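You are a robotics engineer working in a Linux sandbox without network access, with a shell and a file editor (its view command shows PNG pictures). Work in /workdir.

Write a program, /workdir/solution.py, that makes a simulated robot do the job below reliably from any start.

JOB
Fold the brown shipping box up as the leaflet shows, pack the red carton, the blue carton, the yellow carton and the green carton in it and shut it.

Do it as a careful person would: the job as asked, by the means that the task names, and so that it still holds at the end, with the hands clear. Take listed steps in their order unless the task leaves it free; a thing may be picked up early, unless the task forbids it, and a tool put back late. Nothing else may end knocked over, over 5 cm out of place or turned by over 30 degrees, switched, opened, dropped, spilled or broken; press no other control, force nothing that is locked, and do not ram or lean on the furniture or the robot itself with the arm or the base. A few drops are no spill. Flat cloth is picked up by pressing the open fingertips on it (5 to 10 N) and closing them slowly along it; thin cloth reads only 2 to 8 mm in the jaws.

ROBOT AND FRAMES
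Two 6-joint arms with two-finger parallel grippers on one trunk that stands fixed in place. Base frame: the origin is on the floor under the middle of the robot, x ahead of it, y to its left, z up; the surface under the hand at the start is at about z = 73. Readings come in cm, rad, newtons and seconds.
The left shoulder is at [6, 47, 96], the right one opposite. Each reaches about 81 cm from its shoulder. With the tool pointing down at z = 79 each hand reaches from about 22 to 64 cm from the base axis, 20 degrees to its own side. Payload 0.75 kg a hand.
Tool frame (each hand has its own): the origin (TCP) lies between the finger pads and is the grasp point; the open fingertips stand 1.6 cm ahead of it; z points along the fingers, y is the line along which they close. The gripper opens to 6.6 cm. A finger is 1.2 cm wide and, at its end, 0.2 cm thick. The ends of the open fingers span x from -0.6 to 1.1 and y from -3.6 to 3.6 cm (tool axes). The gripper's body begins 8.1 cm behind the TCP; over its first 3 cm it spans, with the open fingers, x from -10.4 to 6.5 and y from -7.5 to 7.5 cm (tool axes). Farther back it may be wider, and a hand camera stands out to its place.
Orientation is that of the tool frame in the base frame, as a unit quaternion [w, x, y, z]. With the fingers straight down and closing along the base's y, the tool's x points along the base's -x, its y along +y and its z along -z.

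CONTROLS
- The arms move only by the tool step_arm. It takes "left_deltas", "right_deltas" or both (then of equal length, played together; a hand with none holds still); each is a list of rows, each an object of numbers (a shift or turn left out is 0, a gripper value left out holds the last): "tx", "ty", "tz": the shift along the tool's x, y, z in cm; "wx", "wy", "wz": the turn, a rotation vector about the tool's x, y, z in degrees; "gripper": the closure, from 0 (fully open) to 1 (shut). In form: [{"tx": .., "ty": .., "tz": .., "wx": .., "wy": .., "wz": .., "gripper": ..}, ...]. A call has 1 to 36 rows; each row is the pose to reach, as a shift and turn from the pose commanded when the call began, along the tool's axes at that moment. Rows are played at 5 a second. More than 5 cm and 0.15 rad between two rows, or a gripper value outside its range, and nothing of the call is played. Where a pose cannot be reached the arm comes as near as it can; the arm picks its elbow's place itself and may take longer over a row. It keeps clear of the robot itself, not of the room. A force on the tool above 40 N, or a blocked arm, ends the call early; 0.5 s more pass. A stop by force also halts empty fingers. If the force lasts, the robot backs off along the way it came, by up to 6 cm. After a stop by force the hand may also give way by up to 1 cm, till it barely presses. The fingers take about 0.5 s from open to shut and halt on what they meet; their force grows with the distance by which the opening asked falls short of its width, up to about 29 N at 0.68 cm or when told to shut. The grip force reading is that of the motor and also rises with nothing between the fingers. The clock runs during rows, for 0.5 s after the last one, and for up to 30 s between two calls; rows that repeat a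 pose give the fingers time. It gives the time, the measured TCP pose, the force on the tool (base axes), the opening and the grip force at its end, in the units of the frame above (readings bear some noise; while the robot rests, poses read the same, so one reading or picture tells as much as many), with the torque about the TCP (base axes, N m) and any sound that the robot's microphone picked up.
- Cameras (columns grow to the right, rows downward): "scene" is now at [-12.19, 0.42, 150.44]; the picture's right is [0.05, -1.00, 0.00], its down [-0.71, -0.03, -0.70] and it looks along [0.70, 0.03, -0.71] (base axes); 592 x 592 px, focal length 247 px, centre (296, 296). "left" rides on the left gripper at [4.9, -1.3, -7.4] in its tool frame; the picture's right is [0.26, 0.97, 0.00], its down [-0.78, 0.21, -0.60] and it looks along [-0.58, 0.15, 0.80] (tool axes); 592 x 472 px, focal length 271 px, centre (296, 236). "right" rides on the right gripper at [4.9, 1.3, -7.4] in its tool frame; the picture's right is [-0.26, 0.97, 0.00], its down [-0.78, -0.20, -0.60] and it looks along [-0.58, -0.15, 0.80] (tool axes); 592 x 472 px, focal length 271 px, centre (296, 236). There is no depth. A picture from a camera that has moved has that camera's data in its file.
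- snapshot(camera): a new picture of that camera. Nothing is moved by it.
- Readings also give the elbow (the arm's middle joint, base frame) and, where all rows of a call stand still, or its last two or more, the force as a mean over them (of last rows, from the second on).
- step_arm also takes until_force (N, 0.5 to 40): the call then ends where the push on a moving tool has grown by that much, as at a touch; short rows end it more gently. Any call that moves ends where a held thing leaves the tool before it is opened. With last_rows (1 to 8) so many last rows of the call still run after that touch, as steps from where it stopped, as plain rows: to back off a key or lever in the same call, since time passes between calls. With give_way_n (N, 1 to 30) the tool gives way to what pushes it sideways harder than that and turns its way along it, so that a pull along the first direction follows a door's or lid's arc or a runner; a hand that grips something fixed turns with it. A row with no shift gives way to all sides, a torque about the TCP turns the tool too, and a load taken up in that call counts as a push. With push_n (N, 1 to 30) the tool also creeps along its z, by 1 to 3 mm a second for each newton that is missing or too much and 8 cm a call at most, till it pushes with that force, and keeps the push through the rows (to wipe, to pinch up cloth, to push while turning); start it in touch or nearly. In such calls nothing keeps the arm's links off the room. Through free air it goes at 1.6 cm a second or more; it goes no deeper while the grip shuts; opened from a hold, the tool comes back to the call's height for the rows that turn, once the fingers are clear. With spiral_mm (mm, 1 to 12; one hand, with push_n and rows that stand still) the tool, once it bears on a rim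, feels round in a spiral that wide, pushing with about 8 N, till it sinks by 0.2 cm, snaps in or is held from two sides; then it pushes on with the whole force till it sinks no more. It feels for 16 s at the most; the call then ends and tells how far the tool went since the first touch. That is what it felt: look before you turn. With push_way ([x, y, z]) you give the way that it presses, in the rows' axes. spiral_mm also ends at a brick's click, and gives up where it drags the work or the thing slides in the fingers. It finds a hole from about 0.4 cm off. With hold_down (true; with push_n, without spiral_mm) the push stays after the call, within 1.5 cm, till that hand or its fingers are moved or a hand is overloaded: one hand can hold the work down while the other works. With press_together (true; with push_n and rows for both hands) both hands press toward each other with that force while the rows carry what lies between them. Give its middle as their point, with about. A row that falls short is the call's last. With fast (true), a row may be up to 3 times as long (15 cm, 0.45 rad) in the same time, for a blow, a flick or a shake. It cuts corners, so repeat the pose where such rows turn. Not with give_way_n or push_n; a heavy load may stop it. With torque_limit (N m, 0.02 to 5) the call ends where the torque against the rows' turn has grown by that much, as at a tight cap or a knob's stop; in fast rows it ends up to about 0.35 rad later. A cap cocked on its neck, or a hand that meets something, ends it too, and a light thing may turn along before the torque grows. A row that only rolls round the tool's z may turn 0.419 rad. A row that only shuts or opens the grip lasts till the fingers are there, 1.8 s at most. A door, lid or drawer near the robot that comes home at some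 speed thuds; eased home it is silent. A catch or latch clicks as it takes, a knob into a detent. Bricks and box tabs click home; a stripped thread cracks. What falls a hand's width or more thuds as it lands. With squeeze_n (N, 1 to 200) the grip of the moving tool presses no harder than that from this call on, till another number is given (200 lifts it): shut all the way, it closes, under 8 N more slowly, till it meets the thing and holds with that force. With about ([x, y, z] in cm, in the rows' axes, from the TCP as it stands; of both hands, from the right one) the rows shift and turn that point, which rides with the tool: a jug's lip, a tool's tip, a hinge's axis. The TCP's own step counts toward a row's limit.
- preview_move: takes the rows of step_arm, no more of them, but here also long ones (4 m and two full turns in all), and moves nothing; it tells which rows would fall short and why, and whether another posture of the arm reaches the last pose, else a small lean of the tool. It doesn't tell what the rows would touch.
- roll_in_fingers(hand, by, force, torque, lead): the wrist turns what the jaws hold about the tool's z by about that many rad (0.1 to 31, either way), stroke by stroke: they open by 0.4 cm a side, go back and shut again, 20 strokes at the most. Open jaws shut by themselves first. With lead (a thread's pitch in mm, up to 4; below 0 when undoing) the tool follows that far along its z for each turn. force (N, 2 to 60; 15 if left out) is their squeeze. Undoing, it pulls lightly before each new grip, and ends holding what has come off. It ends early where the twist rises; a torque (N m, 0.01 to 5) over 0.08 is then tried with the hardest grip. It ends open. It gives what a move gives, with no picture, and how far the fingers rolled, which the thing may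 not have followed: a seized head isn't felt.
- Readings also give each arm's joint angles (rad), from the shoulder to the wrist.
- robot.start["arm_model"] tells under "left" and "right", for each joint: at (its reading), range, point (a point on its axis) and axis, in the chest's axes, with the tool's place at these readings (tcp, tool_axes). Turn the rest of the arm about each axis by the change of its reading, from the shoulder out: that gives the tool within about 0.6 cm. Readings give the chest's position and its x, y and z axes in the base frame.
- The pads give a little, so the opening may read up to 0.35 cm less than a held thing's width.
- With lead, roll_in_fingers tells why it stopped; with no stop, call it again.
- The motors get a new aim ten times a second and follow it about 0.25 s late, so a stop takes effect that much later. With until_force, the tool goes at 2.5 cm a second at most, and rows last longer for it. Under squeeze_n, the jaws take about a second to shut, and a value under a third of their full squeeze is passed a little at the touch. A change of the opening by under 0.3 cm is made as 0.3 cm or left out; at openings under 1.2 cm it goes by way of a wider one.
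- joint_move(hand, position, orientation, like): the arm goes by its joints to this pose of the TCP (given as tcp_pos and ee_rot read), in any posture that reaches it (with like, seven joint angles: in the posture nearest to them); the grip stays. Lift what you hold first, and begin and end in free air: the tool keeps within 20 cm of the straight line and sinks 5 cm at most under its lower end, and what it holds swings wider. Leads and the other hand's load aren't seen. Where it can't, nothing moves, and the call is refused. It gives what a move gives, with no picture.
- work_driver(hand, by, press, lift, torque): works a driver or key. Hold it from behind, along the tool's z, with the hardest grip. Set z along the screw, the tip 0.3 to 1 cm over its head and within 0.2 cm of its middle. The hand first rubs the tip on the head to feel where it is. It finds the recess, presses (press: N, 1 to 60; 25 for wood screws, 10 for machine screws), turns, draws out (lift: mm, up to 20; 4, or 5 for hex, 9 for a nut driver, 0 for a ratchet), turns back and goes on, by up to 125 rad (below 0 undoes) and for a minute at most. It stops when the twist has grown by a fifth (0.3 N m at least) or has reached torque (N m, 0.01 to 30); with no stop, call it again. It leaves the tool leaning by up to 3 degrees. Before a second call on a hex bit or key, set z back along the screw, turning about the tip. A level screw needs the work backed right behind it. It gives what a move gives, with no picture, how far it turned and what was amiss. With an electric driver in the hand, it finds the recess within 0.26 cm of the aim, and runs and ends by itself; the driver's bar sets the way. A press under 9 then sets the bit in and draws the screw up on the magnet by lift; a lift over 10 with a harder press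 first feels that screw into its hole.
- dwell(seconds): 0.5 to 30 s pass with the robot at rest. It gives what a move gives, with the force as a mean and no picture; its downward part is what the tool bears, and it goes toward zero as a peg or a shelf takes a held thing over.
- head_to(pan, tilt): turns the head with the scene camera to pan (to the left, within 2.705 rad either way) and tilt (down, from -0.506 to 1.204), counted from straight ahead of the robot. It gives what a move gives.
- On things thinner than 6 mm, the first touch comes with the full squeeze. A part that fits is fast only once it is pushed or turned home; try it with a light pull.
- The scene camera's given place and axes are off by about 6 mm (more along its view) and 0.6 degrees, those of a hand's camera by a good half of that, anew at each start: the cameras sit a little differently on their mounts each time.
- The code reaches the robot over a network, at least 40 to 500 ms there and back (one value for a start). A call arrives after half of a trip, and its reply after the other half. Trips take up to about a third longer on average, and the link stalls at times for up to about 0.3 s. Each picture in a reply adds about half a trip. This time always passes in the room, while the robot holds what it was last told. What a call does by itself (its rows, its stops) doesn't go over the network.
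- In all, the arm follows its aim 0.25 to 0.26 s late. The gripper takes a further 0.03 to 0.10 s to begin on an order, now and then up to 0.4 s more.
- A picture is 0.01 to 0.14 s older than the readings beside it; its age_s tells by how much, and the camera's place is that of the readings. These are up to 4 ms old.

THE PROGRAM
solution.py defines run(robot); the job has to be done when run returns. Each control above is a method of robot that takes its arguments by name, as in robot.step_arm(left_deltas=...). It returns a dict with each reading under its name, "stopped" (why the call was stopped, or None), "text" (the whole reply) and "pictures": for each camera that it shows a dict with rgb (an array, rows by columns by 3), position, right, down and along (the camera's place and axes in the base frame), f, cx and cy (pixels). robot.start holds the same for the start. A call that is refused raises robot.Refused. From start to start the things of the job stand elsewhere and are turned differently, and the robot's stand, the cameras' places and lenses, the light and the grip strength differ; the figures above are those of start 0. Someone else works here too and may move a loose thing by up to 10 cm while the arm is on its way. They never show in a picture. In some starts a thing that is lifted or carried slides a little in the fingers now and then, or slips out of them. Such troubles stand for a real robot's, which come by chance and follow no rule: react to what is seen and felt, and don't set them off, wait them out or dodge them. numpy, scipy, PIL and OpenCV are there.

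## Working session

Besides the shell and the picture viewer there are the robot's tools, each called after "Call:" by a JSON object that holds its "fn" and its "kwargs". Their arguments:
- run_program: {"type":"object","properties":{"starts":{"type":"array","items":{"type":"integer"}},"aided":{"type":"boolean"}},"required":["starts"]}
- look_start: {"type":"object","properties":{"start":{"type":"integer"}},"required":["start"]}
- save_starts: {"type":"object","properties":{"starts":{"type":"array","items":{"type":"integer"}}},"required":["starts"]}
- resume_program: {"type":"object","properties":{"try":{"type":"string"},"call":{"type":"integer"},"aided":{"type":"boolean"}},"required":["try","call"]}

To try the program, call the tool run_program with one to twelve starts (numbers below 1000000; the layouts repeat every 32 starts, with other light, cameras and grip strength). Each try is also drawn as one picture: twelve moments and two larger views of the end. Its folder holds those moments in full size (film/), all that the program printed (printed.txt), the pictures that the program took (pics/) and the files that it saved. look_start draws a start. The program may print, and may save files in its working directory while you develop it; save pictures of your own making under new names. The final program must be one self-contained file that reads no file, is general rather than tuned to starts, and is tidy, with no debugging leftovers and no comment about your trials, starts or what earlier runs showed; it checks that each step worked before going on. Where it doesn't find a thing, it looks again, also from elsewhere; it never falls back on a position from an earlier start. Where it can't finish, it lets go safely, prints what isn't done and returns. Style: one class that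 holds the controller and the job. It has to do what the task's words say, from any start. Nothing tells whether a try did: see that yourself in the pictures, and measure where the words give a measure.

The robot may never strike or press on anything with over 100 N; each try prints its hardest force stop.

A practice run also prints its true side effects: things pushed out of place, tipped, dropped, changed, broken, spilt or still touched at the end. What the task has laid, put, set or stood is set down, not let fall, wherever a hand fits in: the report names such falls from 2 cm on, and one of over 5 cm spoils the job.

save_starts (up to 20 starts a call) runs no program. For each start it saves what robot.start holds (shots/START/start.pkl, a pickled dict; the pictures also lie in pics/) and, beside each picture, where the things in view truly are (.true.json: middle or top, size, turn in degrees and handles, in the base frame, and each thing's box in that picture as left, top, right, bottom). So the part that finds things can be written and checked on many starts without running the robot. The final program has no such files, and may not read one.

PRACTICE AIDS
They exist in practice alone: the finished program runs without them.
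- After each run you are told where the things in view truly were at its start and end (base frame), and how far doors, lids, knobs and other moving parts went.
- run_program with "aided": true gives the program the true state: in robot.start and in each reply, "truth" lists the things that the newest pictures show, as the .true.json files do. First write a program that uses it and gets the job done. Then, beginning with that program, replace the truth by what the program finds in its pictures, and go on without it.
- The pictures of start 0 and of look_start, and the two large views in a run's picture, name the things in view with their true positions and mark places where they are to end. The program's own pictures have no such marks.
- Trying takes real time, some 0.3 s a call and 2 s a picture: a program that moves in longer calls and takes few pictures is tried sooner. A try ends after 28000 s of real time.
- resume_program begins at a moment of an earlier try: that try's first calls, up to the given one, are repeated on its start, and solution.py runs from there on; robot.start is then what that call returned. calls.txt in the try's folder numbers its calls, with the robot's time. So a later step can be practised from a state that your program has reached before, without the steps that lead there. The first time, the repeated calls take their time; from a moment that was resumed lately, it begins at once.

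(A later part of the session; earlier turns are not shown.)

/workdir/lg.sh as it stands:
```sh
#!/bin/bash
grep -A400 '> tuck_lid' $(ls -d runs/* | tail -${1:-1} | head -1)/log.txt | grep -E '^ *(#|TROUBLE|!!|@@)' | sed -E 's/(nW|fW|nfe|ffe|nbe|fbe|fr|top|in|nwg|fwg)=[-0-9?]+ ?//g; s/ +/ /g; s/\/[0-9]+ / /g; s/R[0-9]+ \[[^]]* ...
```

```bash
cd /workdir && cp final_098.py solution.py; grep -E '^ *(->|err)' $(ls -d runs/* | tail -1)/log.txt | cut -c1-150; ./lg.sh | head -40
```

```text
   -> err [-0.54 -0.51  0.75] bk=82/86 lid=114/80
   -> err [-0.46 -0.27  0.53] bk=90/86 flap=59/89
err [-0.46 -0.27  0.53] bk=90/86 flap=59/89
    -> err [-0.42  0.02  0.46] 
    -> err [-0.47 -0.    0.49] 
    -> err [-0.61 -0.56 -0.23] bk=105/88 lid=75/94 flap=89/85
    -> err [-0.41 -0.14  0.52] flap=66/85
 #6 L12 [ 0.97 0.45 23.86] e[-0.01 0.05 -0.05] F[ 2. -5. -2.] w6.6 | [ 40.1 15.7 181. ] t0 bk=86 lid=80 flap=89 
 #7 snap left | [ 40.1 15.7 181. ] t0 bk=86 lid=80 flap=89 
 #8 L22 [ 0.03 -5.98 16.14] e[ 0.03 0. -0.09] F[ 0. -0. 1.] w6.6 | [ 40.1 15.7 181. ] t0 bk=86 lid=80 flap=89 
 #9 snap left | [ 40.1 15.7 181. ] t0 bk=86 lid=80 flap=89 
 #10 L7 [-0.09 -6.11 9.24] e[-0.09 -0.13 0.02] F[-1. 0. 2.] w6.6 | [ 40.1 15.7 181. ] t0 bk=86 lid=80 flap=89 
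 #11 | [ 40.1 15.7 181. ] t0 bk=86 lid=80 flap=89 
 #12 R F[5. 4. 2.] w4.9 | [ 40.1 15.7 181. ] t0 bk=86 lid=80 flap=89 
 #13 R F[2. 2. 2.] w4.9 | [ 40.1 15.7 181. ] t0 bk=86 lid=80 flap=89 
 #14 R F[5. 4. 2.] w4.9 | [ 40.1 15.7 181. ] t0 bk=86 lid=80 flap=89 
 #15 L2 [ 0.04 -5.32 8.8 ] e[ 0.05 -0. -0.06] F[ 3. -3. 0.] w5.9 | [ 40.1 15.7 181. ] t0 bk=86 lid=80 flap=89 
 #16 L6 [-0.27 -4.45 8.66] e[-0.27 -0.22 0.24] F[-3. -4. 2.] w3.7 R F[ 5. 11. 1.] w4.9 | [ 40.4 15.5 181. ] t0 bk=86 lid=80 flap=89 
 #17 L6 [-0.15 -4.76 6.26] e[-0.15 -0.11 0.04] F[-2. -3. 3.] w3.6 | [ 40.1 15.5 181. ] t0 bk=87 lid=84 flap=103 
 #18 L4 [ 0.1 -6.04 6.4 ] e[0.1 0.14 0.02] F[ 5. -2. 2.] w6.6 R F[4. 4. 2.] w4.9 | [ 40. 15.8 181. ] t0 bk=86 lid=82 flap=92 
 #19 L2 [ 0.22 -6.52 5.41] e[ 0.22 -0.15 -0.33] F[ 3. -2. 1.] w6.6 | [ 40. 15.8 181. ] t0 bk=87 lid=88 flap=90 
 #20 L5 [ 0.28 -6.8 4.24] e[ 0.28 -0.36 -0.69] F[ 3. -3. 4.] w6.6 | [ 40. 15.8 181. ] t0 bk=89 lid=94 flap=86 
 #21 L15 [ 0.06 -6.38 11.07] e[0.05 0.07 0.14] F[ 1. -1. -2.] w6.6 R F[-4. -5. -2.] w4.9 | [ 40. 15.8 181. ] t0 bk=88 lid=94 flap=85 
 #22 L12 [ 9.06 -17.65 19.11] e[-0.12 -0.1 0.11] F[-3. 2. -1.] w6.6 | [ 40. 15.8 181. ] t0 bk=88 lid=94 flap=85 
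 #23 R F[-4. -2. -1.] w6.6 | [ 40. 15.8 181. ] t0 bk=88 lid=94 flap=85 
 #24 | [ 40. 15.8 181. ] t0 bk=88 lid=94 flap=85 
 #25 snap scene | [ 40. 15.8 181. ] t0 bk=88 lid=94 flap=85 
 #26 L8 [ 8.98 -8.23 23.57] e[ 0.03 -0.07 0.16] F[-5. 3. 1.] w6.6 | [ 40. 15.8 181. ] t0 bk=88 lid=94 flap=85 
 #27 snap left | [ 40. 15.8 181. ] t0 bk=88 lid=94 flap=85 
 #28 L8 [ 9.14 -17.68 18.98] e[ 0.01 -0.09 -0.02] F[-0. 1. 2.] w6.6 | [ 40. 15.8 181. ] t0 bk=88 lid=94 flap=85 
#29 | [ 40. 15.8 181. ] t0 bk=88 lid=94 flap=85 
```

```bash
cd /workdir && awk 'length>120' final.py; python3 -m pyflakes final.py 2>&1 | head; timeout 550 python3 dry2.py 0.03 3 12 2 2>&1 | tail -8; cp final.py final_108.py; cp final.py solution.py
```

```text
python3.13: No module named pyflakes
The box is folded, packed and shut.
3 calls 571 rows 4347 21s [0. 0. 0. 0. 0. 0. 0. 0. 0. 0. 0. 0.]
The box is folded, packed and shut.
12 calls 558 rows 4367 22s [0. 0. 0. 0. 0. 0. 0. 0. 0. 0. 0. 0.]
The box is folded, packed and shut.
2 calls 539 rows 4214 32s [0. 0. 0. 0. 0. 0. 0. 0. 0. 0. 0. 0.]
```

Call:
{"fn": "run_program", "kwargs": {"starts": [193,198,199,204,205,210,211,212,214,215,217,219]}}

```text
start 193: the program ran to its end; ended at 1514 s after 662 calls; force stops 0; side effects: none; picture: runs/108_start193/film.png
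truly, at the start (base frame, cm): brown shipping box middle [34.8, 9.0, 73.1], turned -175.0 degrees; red carton middle [23.3, 41.7, 74.2], turned -160.0 degrees; brown shipping box inside top [34.8, 8.8, 73.3], turned -175.0 degrees; blue carton middle [35.0, 41.2, 74.2], turned 138.0 degrees; yellow carton middle [32.0, -32.4, 73.9], turned -172.0 degrees; green carton middle [53.6, -36.3, 74.1], turned 92.0 degrees; brown shipping box right lid wing middle [25.5, -12.8, 73.1], turned to 0.0 degrees (shut 90.0, open 0.0); brown shipping box front wall middle [33.9, 19.6, 73.1], turned to -0.0 degrees (shut 90.0, open 0.0); brown shipping box wall top middle [33.7, 22.3, 73.1], turned to -0.0 degrees (shut 90.0, open 0.0); brown shipping box right back ear middle [23.7, -2.5, 73.1], turned to 0.0 degrees (shut 90.0, open 0.0); brown shipping box lid middle [36.5, -11.5, 73.1], turned to 0.0 degrees (shut 90.0, open 0.0); brown shipping box inner wall middle [33.4, 25.0, 73.1], turned to 0.0 degrees (shut 90.0, open 0.0); brown shipping box right front ear middle [21.9, 18.7, 73.1], turned to -0.0 degrees (shut 90.0, open 0.0); brown shipping box back wall middle [35.7, -1.5, 73.1], turned to -0.0 degrees (shut 90.0, open 0.0); brown shipping box right side middle [22.8, 8.0, 73.1], turned to 0.0 degrees (shut 90.0, open 0.0); brown shipping box lid flap middle [37.3, -21.1, 73.1], turned to 0.0 degrees (shut 90.0, open 0.0)
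truly, at the end (base frame, cm): brown shipping box middle [39.4, 15.8, 73.1], turned -178.0 degrees; brown shipping box inside top [39.5, 15.7, 73.3], turned -178.0 degrees; brown shipping box wall top middle [39.1, 23.7, 78.0], turned to 88.9 degrees (shut 90.0, open 0.0); brown shipping box front wall middle [39.1, 24.0, 75.6], turned to 89.4 degrees (shut 90.0, open 0.0); brown shipping box inner wall middle [39.2, 23.3, 75.6], turned to 90.2 degrees (shut 90.0, open 0.0); brown shipping box lid flap middle [39.2, 23.0, 75.3], turned to 87.6 degrees (shut 90.0, open 0.0); brown shipping box right side middle [29.8, 15.5, 75.6], turned to 89.5 degrees (shut 90.0, open 0.0); brown shipping box right lid wing middle [30.4, 15.2, 75.8], turned to 93.5 degrees (shut 90.0, open 0.0); brown shipping box lid middle [39.5, 15.3, 77.6], turned to 92.6 degrees (shut 90.0, open 0.0); brown shipping box left side middle [49.1, 16.2, 75.6], turned to 89.5 degrees (shut 90.0, open 0.0); brown shipping box back wall middle [39.8, 7.7, 75.6], turned to 89.9 degrees (shut 90.0, open 0.0)
truly, parts that move: brown shipping box right lid wing turns from 90 (shut) to 0 (open) degrees: 0 at the start, 0 to 167.8 on the way, 93.5 at the end; brown shipping box front wall turns from 90 (shut) to 0 (open) degrees: -0 at the start, -0.1 to 90.5 on the way, 89.4 at the end; brown shipping box wall top turns from 90 (shut) to 0 (open) degrees: -0 at the start, -0 to 97.1 on the way, 88.9 at the end; brown shipping box right back ear turns from 90 (shut) to 0 (open) degrees: 0 at the start, -31.4 to 154.2 on the way, 89.6 at the end; brown shipping box lid turns from 90 (shut) to 0 (open) degrees: 0 at the start, -2.1 to 92.6 on the way, 92.6 at the end; brown shipping box inner wall turns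 from 90 (shut) to 0 (open) degrees: 0 at the start, 0 to 108.9 on the way, 90.2 at the end; brown shipping box right front ear turns from 90 (shut) to 0 (open) degrees: -0 at the start, -30.9 to 153.7 on the way, 89.6 at the end; brown shipping box back wall turns from 90 (shut) to 0 (open) degrees: -0 at the start, -0.5 to 90.5 on the way, 89.9 at the end
The box is folded, packed and shut.

start 198: the program ran to its end; ended at 1478 s after 657 calls; force stops 0; side effects: none; picture: runs/108_start198/film.png
truly, at the start (base frame, cm): brown shipping box middle [44.1, 11.1, 73.1], turned 141.0 degrees; red carton middle [46.6, 38.6, 74.2], turned -163.0 degrees; brown shipping box inside top [44.0, 11.0, 73.3], turned 141.0 degrees; blue carton middle [38.0, 48.9, 74.2], turned -125.0 degrees; yellow carton middle [39.7, -25.2, 73.9], turned 135.0 degrees; green carton middle [56.2, -22.9, 74.1], turned -99.0 degrees; brown shipping box right front ear middle [41.5, 27.1, 73.1], turned to -0.0 degrees (shut 90.0, open 0.0); brown shipping box lid middle [31.2, -4.9, 73.1], turned to 0.0 degrees (shut 90.0, open 0.0); brown shipping box left lid wing middle [39.6, -12.1, 73.1], turned to 0.0 degrees (shut 90.0, open 0.0); brown shipping box lid flap middle [25.1, -12.4, 73.1], turned to 0.0 degrees (shut 90.0, open 0.0); brown shipping box right side middle [34.8, 18.7, 73.1], turned to 0.0 degrees (shut 90.0, open 0.0); brown shipping box back wall middle [37.5, 2.9, 73.1], turned to -0.0 degrees (shut 90.0, open 0.0); brown shipping box front wall middle [50.8, 19.3, 73.1], turned to -0.0 degrees (shut 90.0, open 0.0); brown shipping box wall top middle [52.5, 21.5, 73.1], turned to -0.0 degrees (shut 90.0, open 0.0); brown shipping box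 left back ear middle [46.9, -4.6, 73.1], turned to 0.0 degrees (shut 90.0, open 0.0); brown shipping box inner wall middle [54.2, 23.6, 73.1], turned to 0.0 degrees (shut 90.0, open 0.0)
truly, at the end (base frame, cm): brown shipping box middle [39.7, 15.1, 73.1], turned -177.0 degrees; brown shipping box inside top [39.7, 15.0, 73.3], turned -177.0 degrees; brown shipping box wall top middle [39.4, 23.0, 78.0], turned to 89.1 degrees (shut 90.0, open 0.0); brown shipping box front wall middle [39.3, 23.3, 75.6], turned to 89.4 degrees (shut 90.0, open 0.0); brown shipping box inner wall middle [39.4, 22.6, 75.6], turned to 90.1 degrees (shut 90.0, open 0.0); brown shipping box lid flap middle [39.4, 22.2, 75.3], turned to 87.7 degrees (shut 90.0, open 0.0); brown shipping box right side middle [30.0, 14.7, 75.6], turned to 89.4 degrees (shut 90.0, open 0.0); brown shipping box right lid wing middle [30.7, 14.5, 75.8], turned to 95.0 degrees (shut 90.0, open 0.0); brown shipping box lid middle [39.7, 14.6, 77.6], turned to 92.5 degrees (shut 90.0, open 0.0); brown shipping box left side middle [49.4, 15.6, 75.6], turned to 89.4 degrees (shut 90.0, open 0.0); brown shipping box back wall middle [40.1, 7.0, 75.6], turned to 90.0 degrees (shut 90.0, open 0.0)
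truly, parts that move: brown shipping box right front ear turns from 90 (shut) to 0 (open) degrees: -0 at the start, -31.3 to 153.5 on the way, 89.6 at the end; brown shipping box lid turns from 90 (shut) to 0 (open) degrees: 0 at the start, -0.4 to 92.5 on the way, 92.5 at the end; brown shipping box left lid wing turns from 90 (shut) to 0 (open) degrees: 0 at the start, 0 to 171.6 on the way, 94.8 at the end; brown shipping box lid flap turns from 90 (shut) to 0 (open) degrees: 0 at the start, 0 to 110.1 on the way, 87.7 at the end; brown shipping box right side turns from 90 (shut) to 0 (open) degrees: 0 at the start, 0 to 149 on the way, 89.4 at the end; brown shipping box back wall turns from 90 (shut) to 0 (open) degrees: -0 at the start, -0.4 to 90.5 on the way, 90 at the end; brown shipping box front wall turns from 90 (shut) to 0 (open) degrees: -0 at the start, -0.1 to 90.5 on the way, 89.4 at the end; brown shipping box wall top turns from 90 (shut) to 0 (open) degrees: -0 at the start, -0 to 97.5 on the way, 89.1 at the end
The box is folded, packed and shut.

start 199: the program ran to its end; ended at 1085 s after 476 calls; force stops 0; side effects: spares parcel left dust is still touched; picture: runs/108_start199/film.png
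truly, at the start (base frame, cm): brown shipping box middle [45.7, -7.8, 73.1], turned 27.0 degrees; red carton middle [31.6, 29.3, 74.2], turned -46.0 degrees; brown shipping box inside top [45.6, -7.7, 73.3], turned 27.0 degrees; blue carton middle [34.7, 38.7, 74.2], turned -82.0 degrees; yellow carton middle [38.9, -38.3, 73.9], turned -171.0 degrees; green carton middle [68.1, -29.0, 74.1], turned 176.0 degrees; brown shipping box lid middle [36.2, 10.5, 73.1], turned to -0.0 degrees (shut 90.0, open 0.0); brown shipping box lid flap middle [31.9, 19.1, 73.1], turned to 0.0 degrees (shut 90.0, open 0.0); brown shipping box left lid wing middle [26.3, 5.8, 73.1], turned to 0.0 degrees (shut 90.0, open 0.0); brown shipping box right lid wing middle [45.9, 15.9, 73.1], turned to 0.0 degrees (shut 90.0, open 0.0); brown shipping box back wall middle [40.8, 1.6, 73.1], turned to -0.0 degrees (shut 90.0, open 0.0); brown shipping box left side middle [34.9, -13.3, 73.1], turned to 0.0 degrees (shut 90.0, open 0.0); brown shipping box left back ear middle [30.2, -4.0, 73.1], turned to 0.0 degrees (shut 90.0, open 0.0); brown shipping box left front ear middle [39.9, -22.9, 73.1], turned to -0.0 degrees (shut 90.0, open 0.0); brown shipping box right back ear middle [51.6, 7.0, 73.1], turned to 0.0 degrees (shut 90.0, open 0.0); brown shipping box front wall middle [50.5, -17.2, 73.1], turned to -0.0 degrees (shut 90.0, open 0.0)
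truly, at the end (base frame, cm): brown shipping box middle [34.7, -7.4, 77.0], turned 56.0 degrees; red carton middle [46.4, 44.1, 74.2], turned -46.0 degrees; brown shipping box inside top [34.5, -7.3, 77.1], turned 56.0 degrees; blue carton middle [34.7, 38.7, 74.2], turned -82.0 degrees; yellow carton middle [38.9, -38.3, 73.9], turned -171.0 degrees; green carton middle [52.1, -34.3, 74.1], turned 176.0 degrees; brown shipping box left front ear middle [36.0, -17.8, 79.9], turned to 87.0 degrees (shut 90.0, open 0.0); brown shipping box inner wall middle [39.8, -13.3, 85.3], turned to 31.2 degrees (shut 90.0, open 0.0); brown shipping box left side middle [28.5, -15.4, 76.9], turned to 85.4 degrees (shut 90.0, open 0.0); brown shipping box wall top middle [41.7, -14.1, 83.8], turned to 47.8 degrees (shut 90.0, open 0.0); brown shipping box front wall middle [41.4, -13.2, 81.3], turned to 50.7 degrees (shut 90.0, open 0.0); brown shipping box right lid wing middle [25.2, 14.0, 73.2], turned to 1.0 degrees (shut 90.0, open 0.0); brown shipping box left back ear middle [23.8, -8.5, 75.6], turned to 87.3 degrees (shut 90.0, open 0.0); brown shipping box right front ear middle [43.6, -6.7, 83.1], turned to 87.7 degrees (shut 90.0, open 0.0); brown shipping box right back ear middle [31.7, 2.9, 78.9], turned to 88.4 degrees (shut 90.0, open 0.0); brown shipping box right side middle [39.2, 0.4, 81.5], turned to 87.0 degrees (shut 90.0, open 0.0)
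truly, parts that move: brown shipping box lid turns from 90 (shut) to 0 (open) degrees: -0 at the start, -0.2 to 0.3 on the way, -0.1 at the end; brown shipping box lid flap turns from 90 (shut) to 0 (open) degrees: 0 at the start, 0 to 0.3 on the way, 0.2 at the end; brown shipping box left lid wing turns from 90 (shut) to 0 (open) degrees: 0 at the start, 0 to 0.3 on the way, 0.3 at the end; brown shipping box right lid wing turns from 90 (shut) to 0 (open) degrees: 0 at the start, 0 to 1.3 on the way, 1 at the end; brown shipping box back wall turns from 90 (shut) to 0 (open) degrees: -0 at the start, -7.9 to 7 on the way, -2.3 at the end; brown shipping box left side turns from 90 (shut) to 0 (open) degrees: 0 at the start, 0 to 148.8 on the way, 85.4 at the end; brown shipping box left back ear turns from 90 (shut) to 0 (open) degrees: 0 at the start, -31.6 to 153.9 on the way, 87.3 at the end; brown shipping box left front ear turns from 90 (shut) to 0 (open) degrees: -0 at the start, -31.3 to 153.7 on the way, 87 at the end
rolling the front wall: the box is not where it was
rolling the front wall: the box is not seen
rolling the front wall: the box is not seen
rolling the front wall: the box is not where it was
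rolling the front wall: the box is not where it was
rolling the front wall: the box is not where it was
rolling the front wall: the box is not seen
rolling the front wall: rolling the front wall did not succeed
rolling the front wall: the box is not seen
rolling the front wall: the box is not seen
Stopped, as rolling the front wall did not succeed. Not done: rolling the front wall, folding the wings and the flap, packing the cartons, shutting the lid.

start 204: the program ran to its end; ended at 151 s after 46 calls; force stops 0; side effects: none; picture: runs/108_start204/film.png
truly, at the start (base frame, cm): brown shipping box middle [43.4, 12.7, 73.1], turned -15.0 degrees; red carton middle [31.5, 41.8, 74.2], turned -56.0 degrees; brown shipping box inside top [43.5, 12.9, 73.3], turned -15.0 degrees; blue carton middle [53.4, 49.7, 74.2], turned 154.0 degrees; yellow carton middle [32.7, -24.8, 73.9], turned 22.0 degrees; green carton middle [47.5, -12.8, 74.1], turned 48.0 degrees; brown shipping box lid flap middle [51.1, 41.9, 73.1], turned to 0.0 degrees (shut 90.0, open 0.0); brown shipping box left lid wing middle [38.0, 35.8, 73.1], turned to 0.0 degrees (shut 90.0, open 0.0); brown shipping box lid middle [48.6, 32.7, 73.1], turned to 0.0 degrees (shut 90.0, open 0.0); brown shipping box left front ear middle [29.0, 5.4, 73.1], turned to -0.0 degrees (shut 90.0, open 0.0); brown shipping box inner wall middle [39.4, -2.8, 73.1], turned to 0.0 degrees (shut 90.0, open 0.0); brown shipping box wall top middle [40.1, -0.2, 73.1], turned to -0.0 degrees (shut 90.0, open 0.0); brown shipping box front wall middle [40.7, 2.5, 73.1], turned to -0.0 degrees (shut 90.0, open 0.0); brown shipping box left back ear middle [34.4, 25.9, 73.1], turned to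 0.0 degrees (shut 90.0, open 0.0); brown shipping box back wall middle [46.1, 22.9, 73.1], turned to -0.0 degrees (shut 90.0, open 0.0); brown shipping box right lid wing middle [59.4, 30.2, 73.1], turned to 0.0 degrees (shut 90.0, open 0.0)
truly, at the end (base frame, cm): brown shipping box middle [43.4, 12.7, 73.1], turned -15.0 degrees; red carton middle [31.5, 41.8, 74.2], turned -56.0 degrees; brown shipping box inside top [43.5, 12.9, 73.3], turned -15.0 degrees; blue carton middle [53.4, 49.7, 74.2], turned 154.0 degrees; yellow carton middle [32.7, -24.8, 73.9], turned 22.0 degrees; green carton middle [47.5, -12.8, 74.1], turned 48.0 degrees; brown shipping box left back ear middle [34.4, 25.9, 73.1], turned to 0.0 degrees (shut 90.0, open 0.0); brown shipping box left lid wing middle [38.0, 35.8, 73.1], turned to 0.0 degrees (shut 90.0, open 0.0); brown shipping box left side middle [31.7, 15.8, 73.1], turned to 0.0 degrees (shut 90.0, open 0.0); brown shipping box lid middle [48.6, 32.7, 73.1], turned to 0.0 degrees (shut 90.0, open 0.0); brown shipping box back wall middle [46.1, 22.9, 73.1], turned to -0.0 degrees (shut 90.0, open 0.0); brown shipping box lid flap middle [51.1, 41.9, 73.1], turned to 0.0 degrees (shut 90.0, open 0.0); brown shipping box left front ear middle [29.0, 5.4, 73.1], turned to -0.0 degrees (shut 90.0, open 0.0); brown shipping box right lid wing middle [59.4, 30.2, 73.1], turned to 0.0 degrees (shut 90.0, open 0.0); brown shipping box right back ear middle [57.7, 19.8, 73.1], turned to 0.0 degrees (shut 90.0, open 0.0); brown shipping box inner wall middle [39.4, -2.8, 73.1], turned to 0.0 degrees (shut 90.0, open 0.0)
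truly, parts that move: brown shipping box lid flap turns from 90 (shut) to 0 (open) degrees: 0 at the start, 0 to 0 on the way, 0 at the end; brown shipping box left lid wing turns from 90 (shut) to 0 (open) degrees: 0 at the start, 0 to 0 on the way, 0 at the end; brown shipping box lid turns from 90 (shut) to 0 (open) degrees: 0 at the start, 0 to 0 on the way, 0 at the end; brown shipping box left front ear turns from 90 (shut) to 0 (open) degrees: -0 at the start, -0 to -0 on the way, -0 at the end; brown shipping box inner wall turns from 90 (shut) to 0 (open) degrees: 0 at the start, 0 to 0 on the way, 0 at the end; brown shipping box wall top turns from 90 (shut) to 0 (open) degrees: -0 at the start, -0 to -0 on the way, -0 at the end; brown shipping box front wall turns from 90 (shut) to 0 (open) degrees: -0 at the start, -0 to -0 on the way, -0 at the end; brown shipping box left back ear turns from 90 (shut) to 0 (open) degrees: 0 at the start, 0 to 0 on the way, 0 at the end
Stopped, as the views of the flat box do not agree. Not done: making room, raising the side walls, folding the ears in, rolling the front wall, folding the wings and the flap, packing the cartons, shutting the lid.

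start 205: the program ran to its end; ended at 1648 s after 640 calls; force stops 0; side effects: none; picture: runs/108_start205/film.png
truly, at the start (base frame, cm): brown shipping box middle [40.1, -0.6, 73.1], turned 149.0 degrees; red carton middle [36.8, 33.7, 74.2], turned -141.0 degrees; brown shipping box inside top [40.0, -0.7, 73.3], turned 149.0 degrees; blue carton middle [45.5, 38.3, 74.2], turned 155.0 degrees; yellow carton middle [61.2, -25.0, 73.9], turned -129.0 degrees; green carton middle [48.0, -41.1, 74.1], turned 155.0 degrees; brown shipping box right front ear middle [35.3, 14.8, 73.1], turned to -0.0 degrees (shut 90.0, open 0.0); brown shipping box right side middle [29.8, 5.6, 73.1], turned to 0.0 degrees (shut 90.0, open 0.0); brown shipping box front wall middle [45.5, 8.5, 73.1], turned to -0.0 degrees (shut 90.0, open 0.0); brown shipping box wall top middle [47.0, 10.8, 73.1], turned to -0.0 degrees (shut 90.0, open 0.0); brown shipping box inner wall middle [48.3, 13.2, 73.1], turned to -0.0 degrees (shut 90.0, open 0.0); brown shipping box right back ear middle [24.4, -3.4, 73.1], turned to 0.0 degrees (shut 90.0, open 0.0); brown shipping box back wall middle [34.7, -9.7, 73.1], turned to -0.0 degrees (shut 90.0, open 0.0); brown shipping box lid middle [29.5, -18.3, 73.1], turned to -0.0 degrees (shut 90.0, open 0.0); brown shipping box left lid wing middle [38.8, -24.2, 73.1], turned to 0.0 degrees (shut 90.0, open 0.0); brown shipping box left back ear middle [45.0, -15.8, 73.1], turned to 0.0 degrees (shut 90.0, open 0.0)
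truly, at the end (base frame, cm): brown shipping box middle [40.2, 15.7, 73.1], turned -177.0 degrees; brown shipping box inside top [40.3, 15.5, 73.3], turned -177.0 degrees; brown shipping box wall top middle [39.9, 23.5, 78.0], turned to 88.2 degrees (shut 90.0, open 0.0); brown shipping box front wall middle [39.9, 23.9, 75.6], turned to 89.4 degrees (shut 90.0, open 0.0); brown shipping box inner wall middle [39.9, 23.1, 75.6], turned to 90.9 degrees (shut 90.0, open 0.0); brown shipping box lid flap middle [39.9, 22.7, 75.4], turned to 86.5 degrees (shut 90.0, open 0.0); brown shipping box right side middle [30.6, 15.2, 75.6], turned to 89.5 degrees (shut 90.0, open 0.0); brown shipping box right lid wing middle [31.2, 14.9, 75.8], turned to 93.1 degrees (shut 90.0, open 0.0); brown shipping box lid middle [40.3, 15.1, 77.7], turned to 93.5 degrees (shut 90.0, open 0.0); brown shipping box left side middle [49.9, 16.1, 75.6], turned to 89.5 degrees (shut 90.0, open 0.0); brown shipping box back wall middle [40.6, 7.5, 75.6], turned to 88.7 degrees (shut 90.0, open 0.0)
truly, parts that move: brown shipping box right front ear turns from 90 (shut) to 0 (open) degrees: -0 at the start, -28 to 153.9 on the way, 89.6 at the end; brown shipping box right side turns from 90 (shut) to 0 (open) degrees: 0 at the start, 0 to 147.9 on the way, 89.5 at the end; brown shipping box front wall turns from 90 (shut) to 0 (open) degrees: -0 at the start, -0.1 to 90.4 on the way, 89.4 at the end; brown shipping box wall top turns from 90 (shut) to 0 (open) degrees: -0 at the start, -0 to 97 on the way, 88.2 at the end; brown shipping box inner wall turns from 90 (shut) to 0 (open) degrees: -0 at the start, -0 to 106.1 on the way, 90.9 at the end; brown shipping box right back ear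 turns from 90 (shut) to 0 (open) degrees: 0 at the start, -28.3 to 153.9 on the way, 89.6 at the end; brown shipping box back wall turns from 90 (shut) to 0 (open) degrees: -0 at the start, -1.2 to 90.5 on the way, 88.7 at the end; brown shipping box lid turns from 90 (shut) to 0 (open) degrees: -0 at the start, -0.4 to 93.5 on the way, 93.5 at the end
The box is folded, packed and shut.

start 210: the program ran to its end; ended at 1608 s after 636 calls; force stops 1, the hardest at 47 N; side effects: none; picture: runs/108_start210/film.png
truly, at the start (base frame, cm): brown shipping box middle [43.3, 4.3, 73.1], turned -173.0 degrees; red carton middle [39.8, 41.3, 74.2], turned 152.0 degrees; brown shipping box inside top [43.3, 4.1, 73.3], turned -173.0 degrees; blue carton middle [65.8, 40.5, 74.2], turned 91.0 degrees; yellow carton middle [38.4, -38.5, 73.9], turned -8.0 degrees; green carton middle [59.6, -33.8, 74.1], turned 32.0 degrees; brown shipping box wall top middle [41.7, 17.5, 73.1], turned to -0.0 degrees (shut 90.0, open 0.0); brown shipping box inner wall middle [41.4, 20.2, 73.1], turned to 0.0 degrees (shut 90.0, open 0.0); brown shipping box front wall middle [42.1, 14.8, 73.1], turned to -0.0 degrees (shut 90.0, open 0.0); brown shipping box right front ear middle [30.1, 13.6, 73.1], turned to -0.0 degrees (shut 90.0, open 0.0); brown shipping box right back ear middle [32.5, -7.6, 73.1], turned to 0.0 degrees (shut 90.0, open 0.0); brown shipping box right lid wing middle [34.7, -17.8, 73.1], turned to 0.0 degrees (shut 90.0, open 0.0); brown shipping box back wall middle [44.5, -6.2, 73.1], turned to -0.0 degrees (shut 90.0, open 0.0); brown shipping box right side middle [31.3, 2.9, 73.1], turned to 0.0 degrees (shut 90.0, open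 0.0); brown shipping box left front ear middle [54.0, 16.3, 73.1], turned to -0.0 degrees (shut 90.0, open 0.0); brown shipping box lid middle [45.7, -16.2, 73.1], turned to 0.0 degrees (shut 90.0, open 0.0)
truly, at the end (base frame, cm): brown shipping box middle [39.5, 15.1, 73.1], turned -178.0 degrees; brown shipping box inside top [39.5, 14.9, 73.3], turned -178.0 degrees; brown shipping box wall top middle [39.2, 22.9, 78.0], turned to 88.5 degrees (shut 90.0, open 0.0); brown shipping box front wall middle [39.2, 23.3, 75.6], turned to 89.4 degrees (shut 90.0, open 0.0); brown shipping box inner wall middle [39.2, 22.6, 75.6], turned to 90.6 degrees (shut 90.0, open 0.0); brown shipping box lid flap middle [39.2, 22.1, 75.3], turned to 85.4 degrees (shut 90.0, open 0.0); brown shipping box right side middle [29.8, 14.7, 75.6], turned to 89.6 degrees (shut 90.0, open 0.0); brown shipping box right lid wing middle [30.5, 14.3, 75.8], turned to 94.5 degrees (shut 90.0, open 0.0); brown shipping box lid middle [39.5, 14.4, 77.6], turned to 94.4 degrees (shut 90.0, open 0.0); brown shipping box left side middle [49.2, 15.5, 75.6], turned to 89.6 degrees (shut 90.0, open 0.0); brown shipping box back wall middle [39.9, 6.9, 75.6], turned to 88.0 degrees (shut 90.0, open 0.0)
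truly, parts that move: brown shipping box wall top turns from 90 (shut) to 0 (open) degrees: -0 at the start, -0 to 97.2 on the way, 88.5 at the end; brown shipping box inner wall turns from 90 (shut) to 0 (open) degrees: 0 at the start, 0 to 109.9 on the way, 90.6 at the end; brown shipping box front wall turns from 90 (shut) to 0 (open) degrees: -0 at the start, -0.1 to 90.5 on the way, 89.4 at the end; brown shipping box right front ear turns from 90 (shut) to 0 (open) degrees: -0 at the start, -34.2 to 153.9 on the way, 89.6 at the end; brown shipping box right back ear turns from 90 (shut) to 0 (open) degrees: 0 at the start, -34.6 to 153.9 on the way, 89.4 at the end; brown shipping box right lid wing turns from 90 (shut) to 0 (open) degrees: 0 at the start, 0 to 170.5 on the way, 94.5 at the end; brown shipping box back wall turns from 90 (shut) to 0 (open) degrees: -0 at the start, -1.3 to 90.5 on the way, 88 at the end; brown shipping box right side turns from 90 (shut) to 0 (open) degrees: 0 at the start, 0 to 149.6 on the way, 89.6 at the end
packing the green carton: stopped in row 5 (right hand): the force on the tool passed its limit at 47 N (the readings are from after the stop); the commanded pose is now the measured one
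The box is folded, packed and shut.

start 211: the program ran to its end; ended at 1548 s after 646 calls; force stops 0; side effects: none; picture: runs/108_start211/film.png
truly, at the start (base frame, cm): brown shipping box middle [43.7, 4.8, 73.1], turned 177.0 degrees; red carton middle [42.2, 36.3, 74.2], turned 32.0 degrees; brown shipping box inside top [43.7, 4.7, 73.3], turned 177.0 degrees; blue carton middle [65.3, 25.1, 74.2], turned -71.0 degrees; yellow carton middle [44.5, -30.3, 73.9], turned 152.0 degrees; green carton middle [40.3, -38.5, 74.1], turned -9.0 degrees; brown shipping box right lid wing middle [31.6, -15.5, 73.1], turned to 0.0 degrees (shut 90.0, open 0.0); brown shipping box right back ear middle [31.1, -5.0, 73.1], turned to 0.0 degrees (shut 90.0, open 0.0); brown shipping box lid middle [42.6, -15.8, 73.1], turned to 0.0 degrees (shut 90.0, open 0.0); brown shipping box back wall middle [43.2, -5.7, 73.1], turned to -0.0 degrees (shut 90.0, open 0.0); brown shipping box lid flap middle [42.1, -25.3, 73.1], turned to 0.0 degrees (shut 90.0, open 0.0); brown shipping box right side middle [31.7, 5.5, 73.1], turned to 0.0 degrees (shut 90.0, open 0.0); brown shipping box right front ear middle [32.3, 16.2, 73.1], turned to -0.0 degrees (shut 90.0, open 0.0); brown shipping box left lid wing middle [53.6, -16.7, 73.1], turned to 0.0 degrees (shut 90.0, open 0.0); brown shipping box left back ear middle [55.2, -6.3, 73.1], turned to 0.0 degrees (shut 90.0, open 0.0); brown shipping box front wall middle [44.3, 15.4, 73.1], turned to -0.0 degrees (shut 90.0, open 0.0)
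truly, at the end (base frame, cm): brown shipping box middle [39.8, 14.8, 73.1], turned -177.0 degrees; brown shipping box inside top [39.8, 14.7, 73.3], turned -177.0 degrees; brown shipping box wall top middle [39.4, 22.7, 78.0], turned to 88.9 degrees (shut 90.0, open 0.0); brown shipping box front wall middle [39.4, 23.0, 75.6], turned to 89.4 degrees (shut 90.0, open 0.0); brown shipping box inner wall middle [39.4, 22.3, 75.6], turned to 90.3 degrees (shut 90.0, open 0.0); brown shipping box lid flap middle [39.5, 22.0, 75.3], turned to 87.6 degrees (shut 90.0, open 0.0); brown shipping box right side middle [30.1, 14.4, 75.6], turned to 89.5 degrees (shut 90.0, open 0.0); brown shipping box right lid wing middle [30.7, 14.2, 75.8], turned to 93.1 degrees (shut 90.0, open 0.0); brown shipping box lid middle [39.8, 14.3, 77.6], turned to 92.6 degrees (shut 90.0, open 0.0); brown shipping box left side middle [49.4, 15.3, 75.6], turned to 89.4 degrees (shut 90.0, open 0.0); brown shipping box back wall middle [40.1, 6.7, 75.6], turned to 89.9 degrees (shut 90.0, open 0.0)
truly, parts that move: brown shipping box right lid wing turns from 90 (shut) to 0 (open) degrees: 0 at the start, 0 to 166.4 on the way, 93.1 at the end; brown shipping box right back ear turns from 90 (shut) to 0 (open) degrees: 0 at the start, -39.5 to 154.5 on the way, 89.9 at the end; brown shipping box lid turns from 90 (shut) to 0 (open) degrees: 0 at the start, -2 to 92.6 on the way, 92.6 at the end; brown shipping box back wall turns from 90 (shut) to 0 (open) degrees: -0 at the start, -0.5 to 90.5 on the way, 89.9 at the end; brown shipping box lid flap turns from 90 (shut) to 0 (open) degrees: 0 at the start, 0 to 114.7 on the way, 87.6 at the end; brown shipping box right side turns from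 90 (shut) to 0 (open) degrees: 0 at the start, 0 to 150.7 on the way, 89.5 at the end; brown shipping box right front ear turns from 90 (shut) to 0 (open) degrees: -0 at the start, -39.4 to 154.2 on the way, 89.6 at the end; brown shipping box left lid wing turns from 90 (shut) to 0 (open) degrees: 0 at the start, 0 to 170.4 on the way, 95 at the end
The box is folded, packed and shut.

start 212: the program ran to its end; ended at 1471 s after 642 calls; force stops 0; side effects: none; picture: runs/108_start212/film.png
truly, at the start (base frame, cm): brown shipping box middle [42.7, 3.6, 73.1], turned 151.0 degrees; red carton middle [40.2, 30.0, 74.2], turned 46.0 degrees; brown shipping box inside top [42.7, 3.4, 73.3], turned 151.0 degrees; blue carton middle [59.1, 35.9, 74.2], turned 15.0 degrees; yellow carton middle [42.0, -36.7, 73.9], turned -47.0 degrees; green carton middle [54.2, -32.2, 74.1], turned -170.0 degrees; brown shipping box right side middle [32.2, 9.5, 73.1], turned to 0.0 degrees (shut 90.0, open 0.0); brown shipping box right front ear middle [37.4, 18.8, 73.1], turned to -0.0 degrees (shut 90.0, open 0.0); brown shipping box right back ear middle [27.1, 0.3, 73.1], turned to 0.0 degrees (shut 90.0, open 0.0); brown shipping box front wall middle [47.9, 12.8, 73.1], turned to -0.0 degrees (shut 90.0, open 0.0); brown shipping box wall top middle [49.2, 15.2, 73.1], turned to -0.0 degrees (shut 90.0, open 0.0); brown shipping box right lid wing middle [22.9, -9.3, 73.1], turned to 0.0 degrees (shut 90.0, open 0.0); brown shipping box lid middle [32.7, -14.4, 73.1], turned to -0.0 degrees (shut 90.0, open 0.0); brown shipping box back wall middle [37.6, -5.6, 73.1], turned to -0.0 degrees (shut 90.0, open 0.0); brown shipping box inner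 wall middle [50.5, 17.6, 73.1], turned to -0.0 degrees (shut 90.0, open 0.0); brown shipping box lid flap middle [28.0, -22.8, 73.1], turned to 0.0 degrees (shut 90.0, open 0.0)
truly, at the end (base frame, cm): brown shipping box middle [39.8, 15.2, 73.1], turned -178.0 degrees; brown shipping box wall top middle [39.4, 23.0, 78.0], turned to 88.5 degrees (shut 90.0, open 0.0); brown shipping box front wall middle [39.4, 23.3, 75.6], turned to 89.4 degrees (shut 90.0, open 0.0); brown shipping box lid flap middle [39.5, 22.2, 75.9], turned to 86.8 degrees (shut 90.0, open 0.0); brown shipping box inner wall middle [39.5, 22.6, 75.6], turned to 90.7 degrees (shut 90.0, open 0.0); brown shipping box right lid wing middle [30.7, 14.4, 76.1], turned to 94.2 degrees (shut 90.0, open 0.0); brown shipping box right side middle [30.1, 14.8, 75.6], turned to 89.4 degrees (shut 90.0, open 0.0); brown shipping box lid middle [39.8, 14.5, 77.9], turned to 92.8 degrees (shut 90.0, open 0.0); brown shipping box left side middle [49.4, 15.6, 75.6], turned to 89.4 degrees (shut 90.0, open 0.0); brown shipping box back wall middle [40.1, 6.9, 75.6], turned to 87.4 degrees (shut 90.0, open 0.0)
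truly, parts that move: brown shipping box right side turns from 90 (shut) to 0 (open) degrees: 0 at the start, 0 to 149.8 on the way, 89.4 at the end; brown shipping box right front ear turns from 90 (shut) to 0 (open) degrees: -0 at the start, -37.3 to 153.2 on the way, 89.6 at the end; brown shipping box right back ear turns from 90 (shut) to 0 (open) degrees: 0 at the start, -37.6 to 154.6 on the way, 89.4 at the end; brown shipping box front wall turns from 90 (shut) to 0 (open) degrees: -0 at the start, -0.1 to 90.5 on the way, 89.4 at the end; brown shipping box wall top turns from 90 (shut) to 0 (open) degrees: -0 at the start, -0 to 97.3 on the way, 88.5 at the end; brown shipping box right lid wing turns from 90 (shut) to 0 (open) degrees: 0 at the start, 0 to 169.9 on the way, 94.2 at the end; brown shipping box lid turns from 90 (shut) to 0 (open) degrees: -0 at the start, -1.9 to 92.8 on the way, 92.8 at the end; brown shipping box back wall turns from 90 (shut) to 0 (open) degrees: -0 at the start, -0.9 to 90.5 on the way, 87.4 at the end
The box is folded, packed and shut.

start 214: the program ran to its end; ended at 1398 s after 588 calls; force stops 0; side effects: none; picture: runs/108_start214/film.png
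truly, at the start (base frame, cm): brown shipping box middle [42.4, 2.3, 73.1], turned -178.0 degrees; red carton middle [41.9, 44.0, 74.2], turned 2.0 degrees; brown shipping box inside top [42.5, 2.1, 73.3], turned -178.0 degrees; blue carton middle [46.2, 32.8, 74.2], turned -158.0 degrees; yellow carton middle [67.9, -30.0, 73.9], turned -132.0 degrees; green carton middle [40.8, -40.7, 74.1], turned -46.0 degrees; brown shipping box right back ear middle [30.9, -8.8, 73.1], turned to 0.0 degrees (shut 90.0, open 0.0); brown shipping box right lid wing middle [32.3, -19.1, 73.1], turned to 0.0 degrees (shut 90.0, open 0.0); brown shipping box back wall middle [42.9, -8.3, 73.1], turned to -0.0 degrees (shut 90.0, open 0.0); brown shipping box lid middle [43.3, -18.3, 73.1], turned to 0.0 degrees (shut 90.0, open 0.0); brown shipping box right side middle [30.4, 1.8, 73.1], turned to 0.0 degrees (shut 90.0, open 0.0); brown shipping box right front ear middle [29.9, 12.5, 73.1], turned to -0.0 degrees (shut 90.0, open 0.0); brown shipping box wall top middle [41.9, 15.6, 73.1], turned to -0.0 degrees (shut 90.0, open 0.0); brown shipping box front wall middle [42.0, 12.8, 73.1], turned to -0.0 degrees (shut 90.0, open 0.0); brown shipping box inner wall middle [41.8, 18.3, 73.1], turned to 0.0 degrees (shut 90.0, open 0.0); brown shipping box lid flap middle [43.7, -27.9, 73.1], turned to 0.0 degrees (shut 90.0, open 0.0)
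truly, at the end (base frame, cm): brown shipping box middle [39.9, 15.4, 73.1], turned -177.0 degrees; brown shipping box inside top [39.9, 15.3, 73.3], turned -177.0 degrees; brown shipping box wall top middle [39.5, 23.3, 78.0], turned to 88.6 degrees (shut 90.0, open 0.0); brown shipping box front wall middle [39.5, 23.6, 75.6], turned to 89.4 degrees (shut 90.0, open 0.0); brown shipping box inner wall middle [39.5, 22.9, 75.6], turned to 90.6 degrees (shut 90.0, open 0.0); brown shipping box lid flap middle [39.5, 22.5, 75.4], turned to 86.2 degrees (shut 90.0, open 0.0); brown shipping box right side middle [30.2, 15.0, 75.6], turned to 89.5 degrees (shut 90.0, open 0.0); brown shipping box right lid wing middle [30.7, 14.6, 75.8], turned to 91.6 degrees (shut 90.0, open 0.0); brown shipping box lid middle [39.9, 14.8, 77.7], turned to 93.7 degrees (shut 90.0, open 0.0); brown shipping box left side middle [49.5, 15.9, 75.6], turned to 89.5 degrees (shut 90.0, open 0.0); brown shipping box back wall middle [40.3, 7.2, 75.6], turned to 88.5 degrees (shut 90.0, open 0.0)
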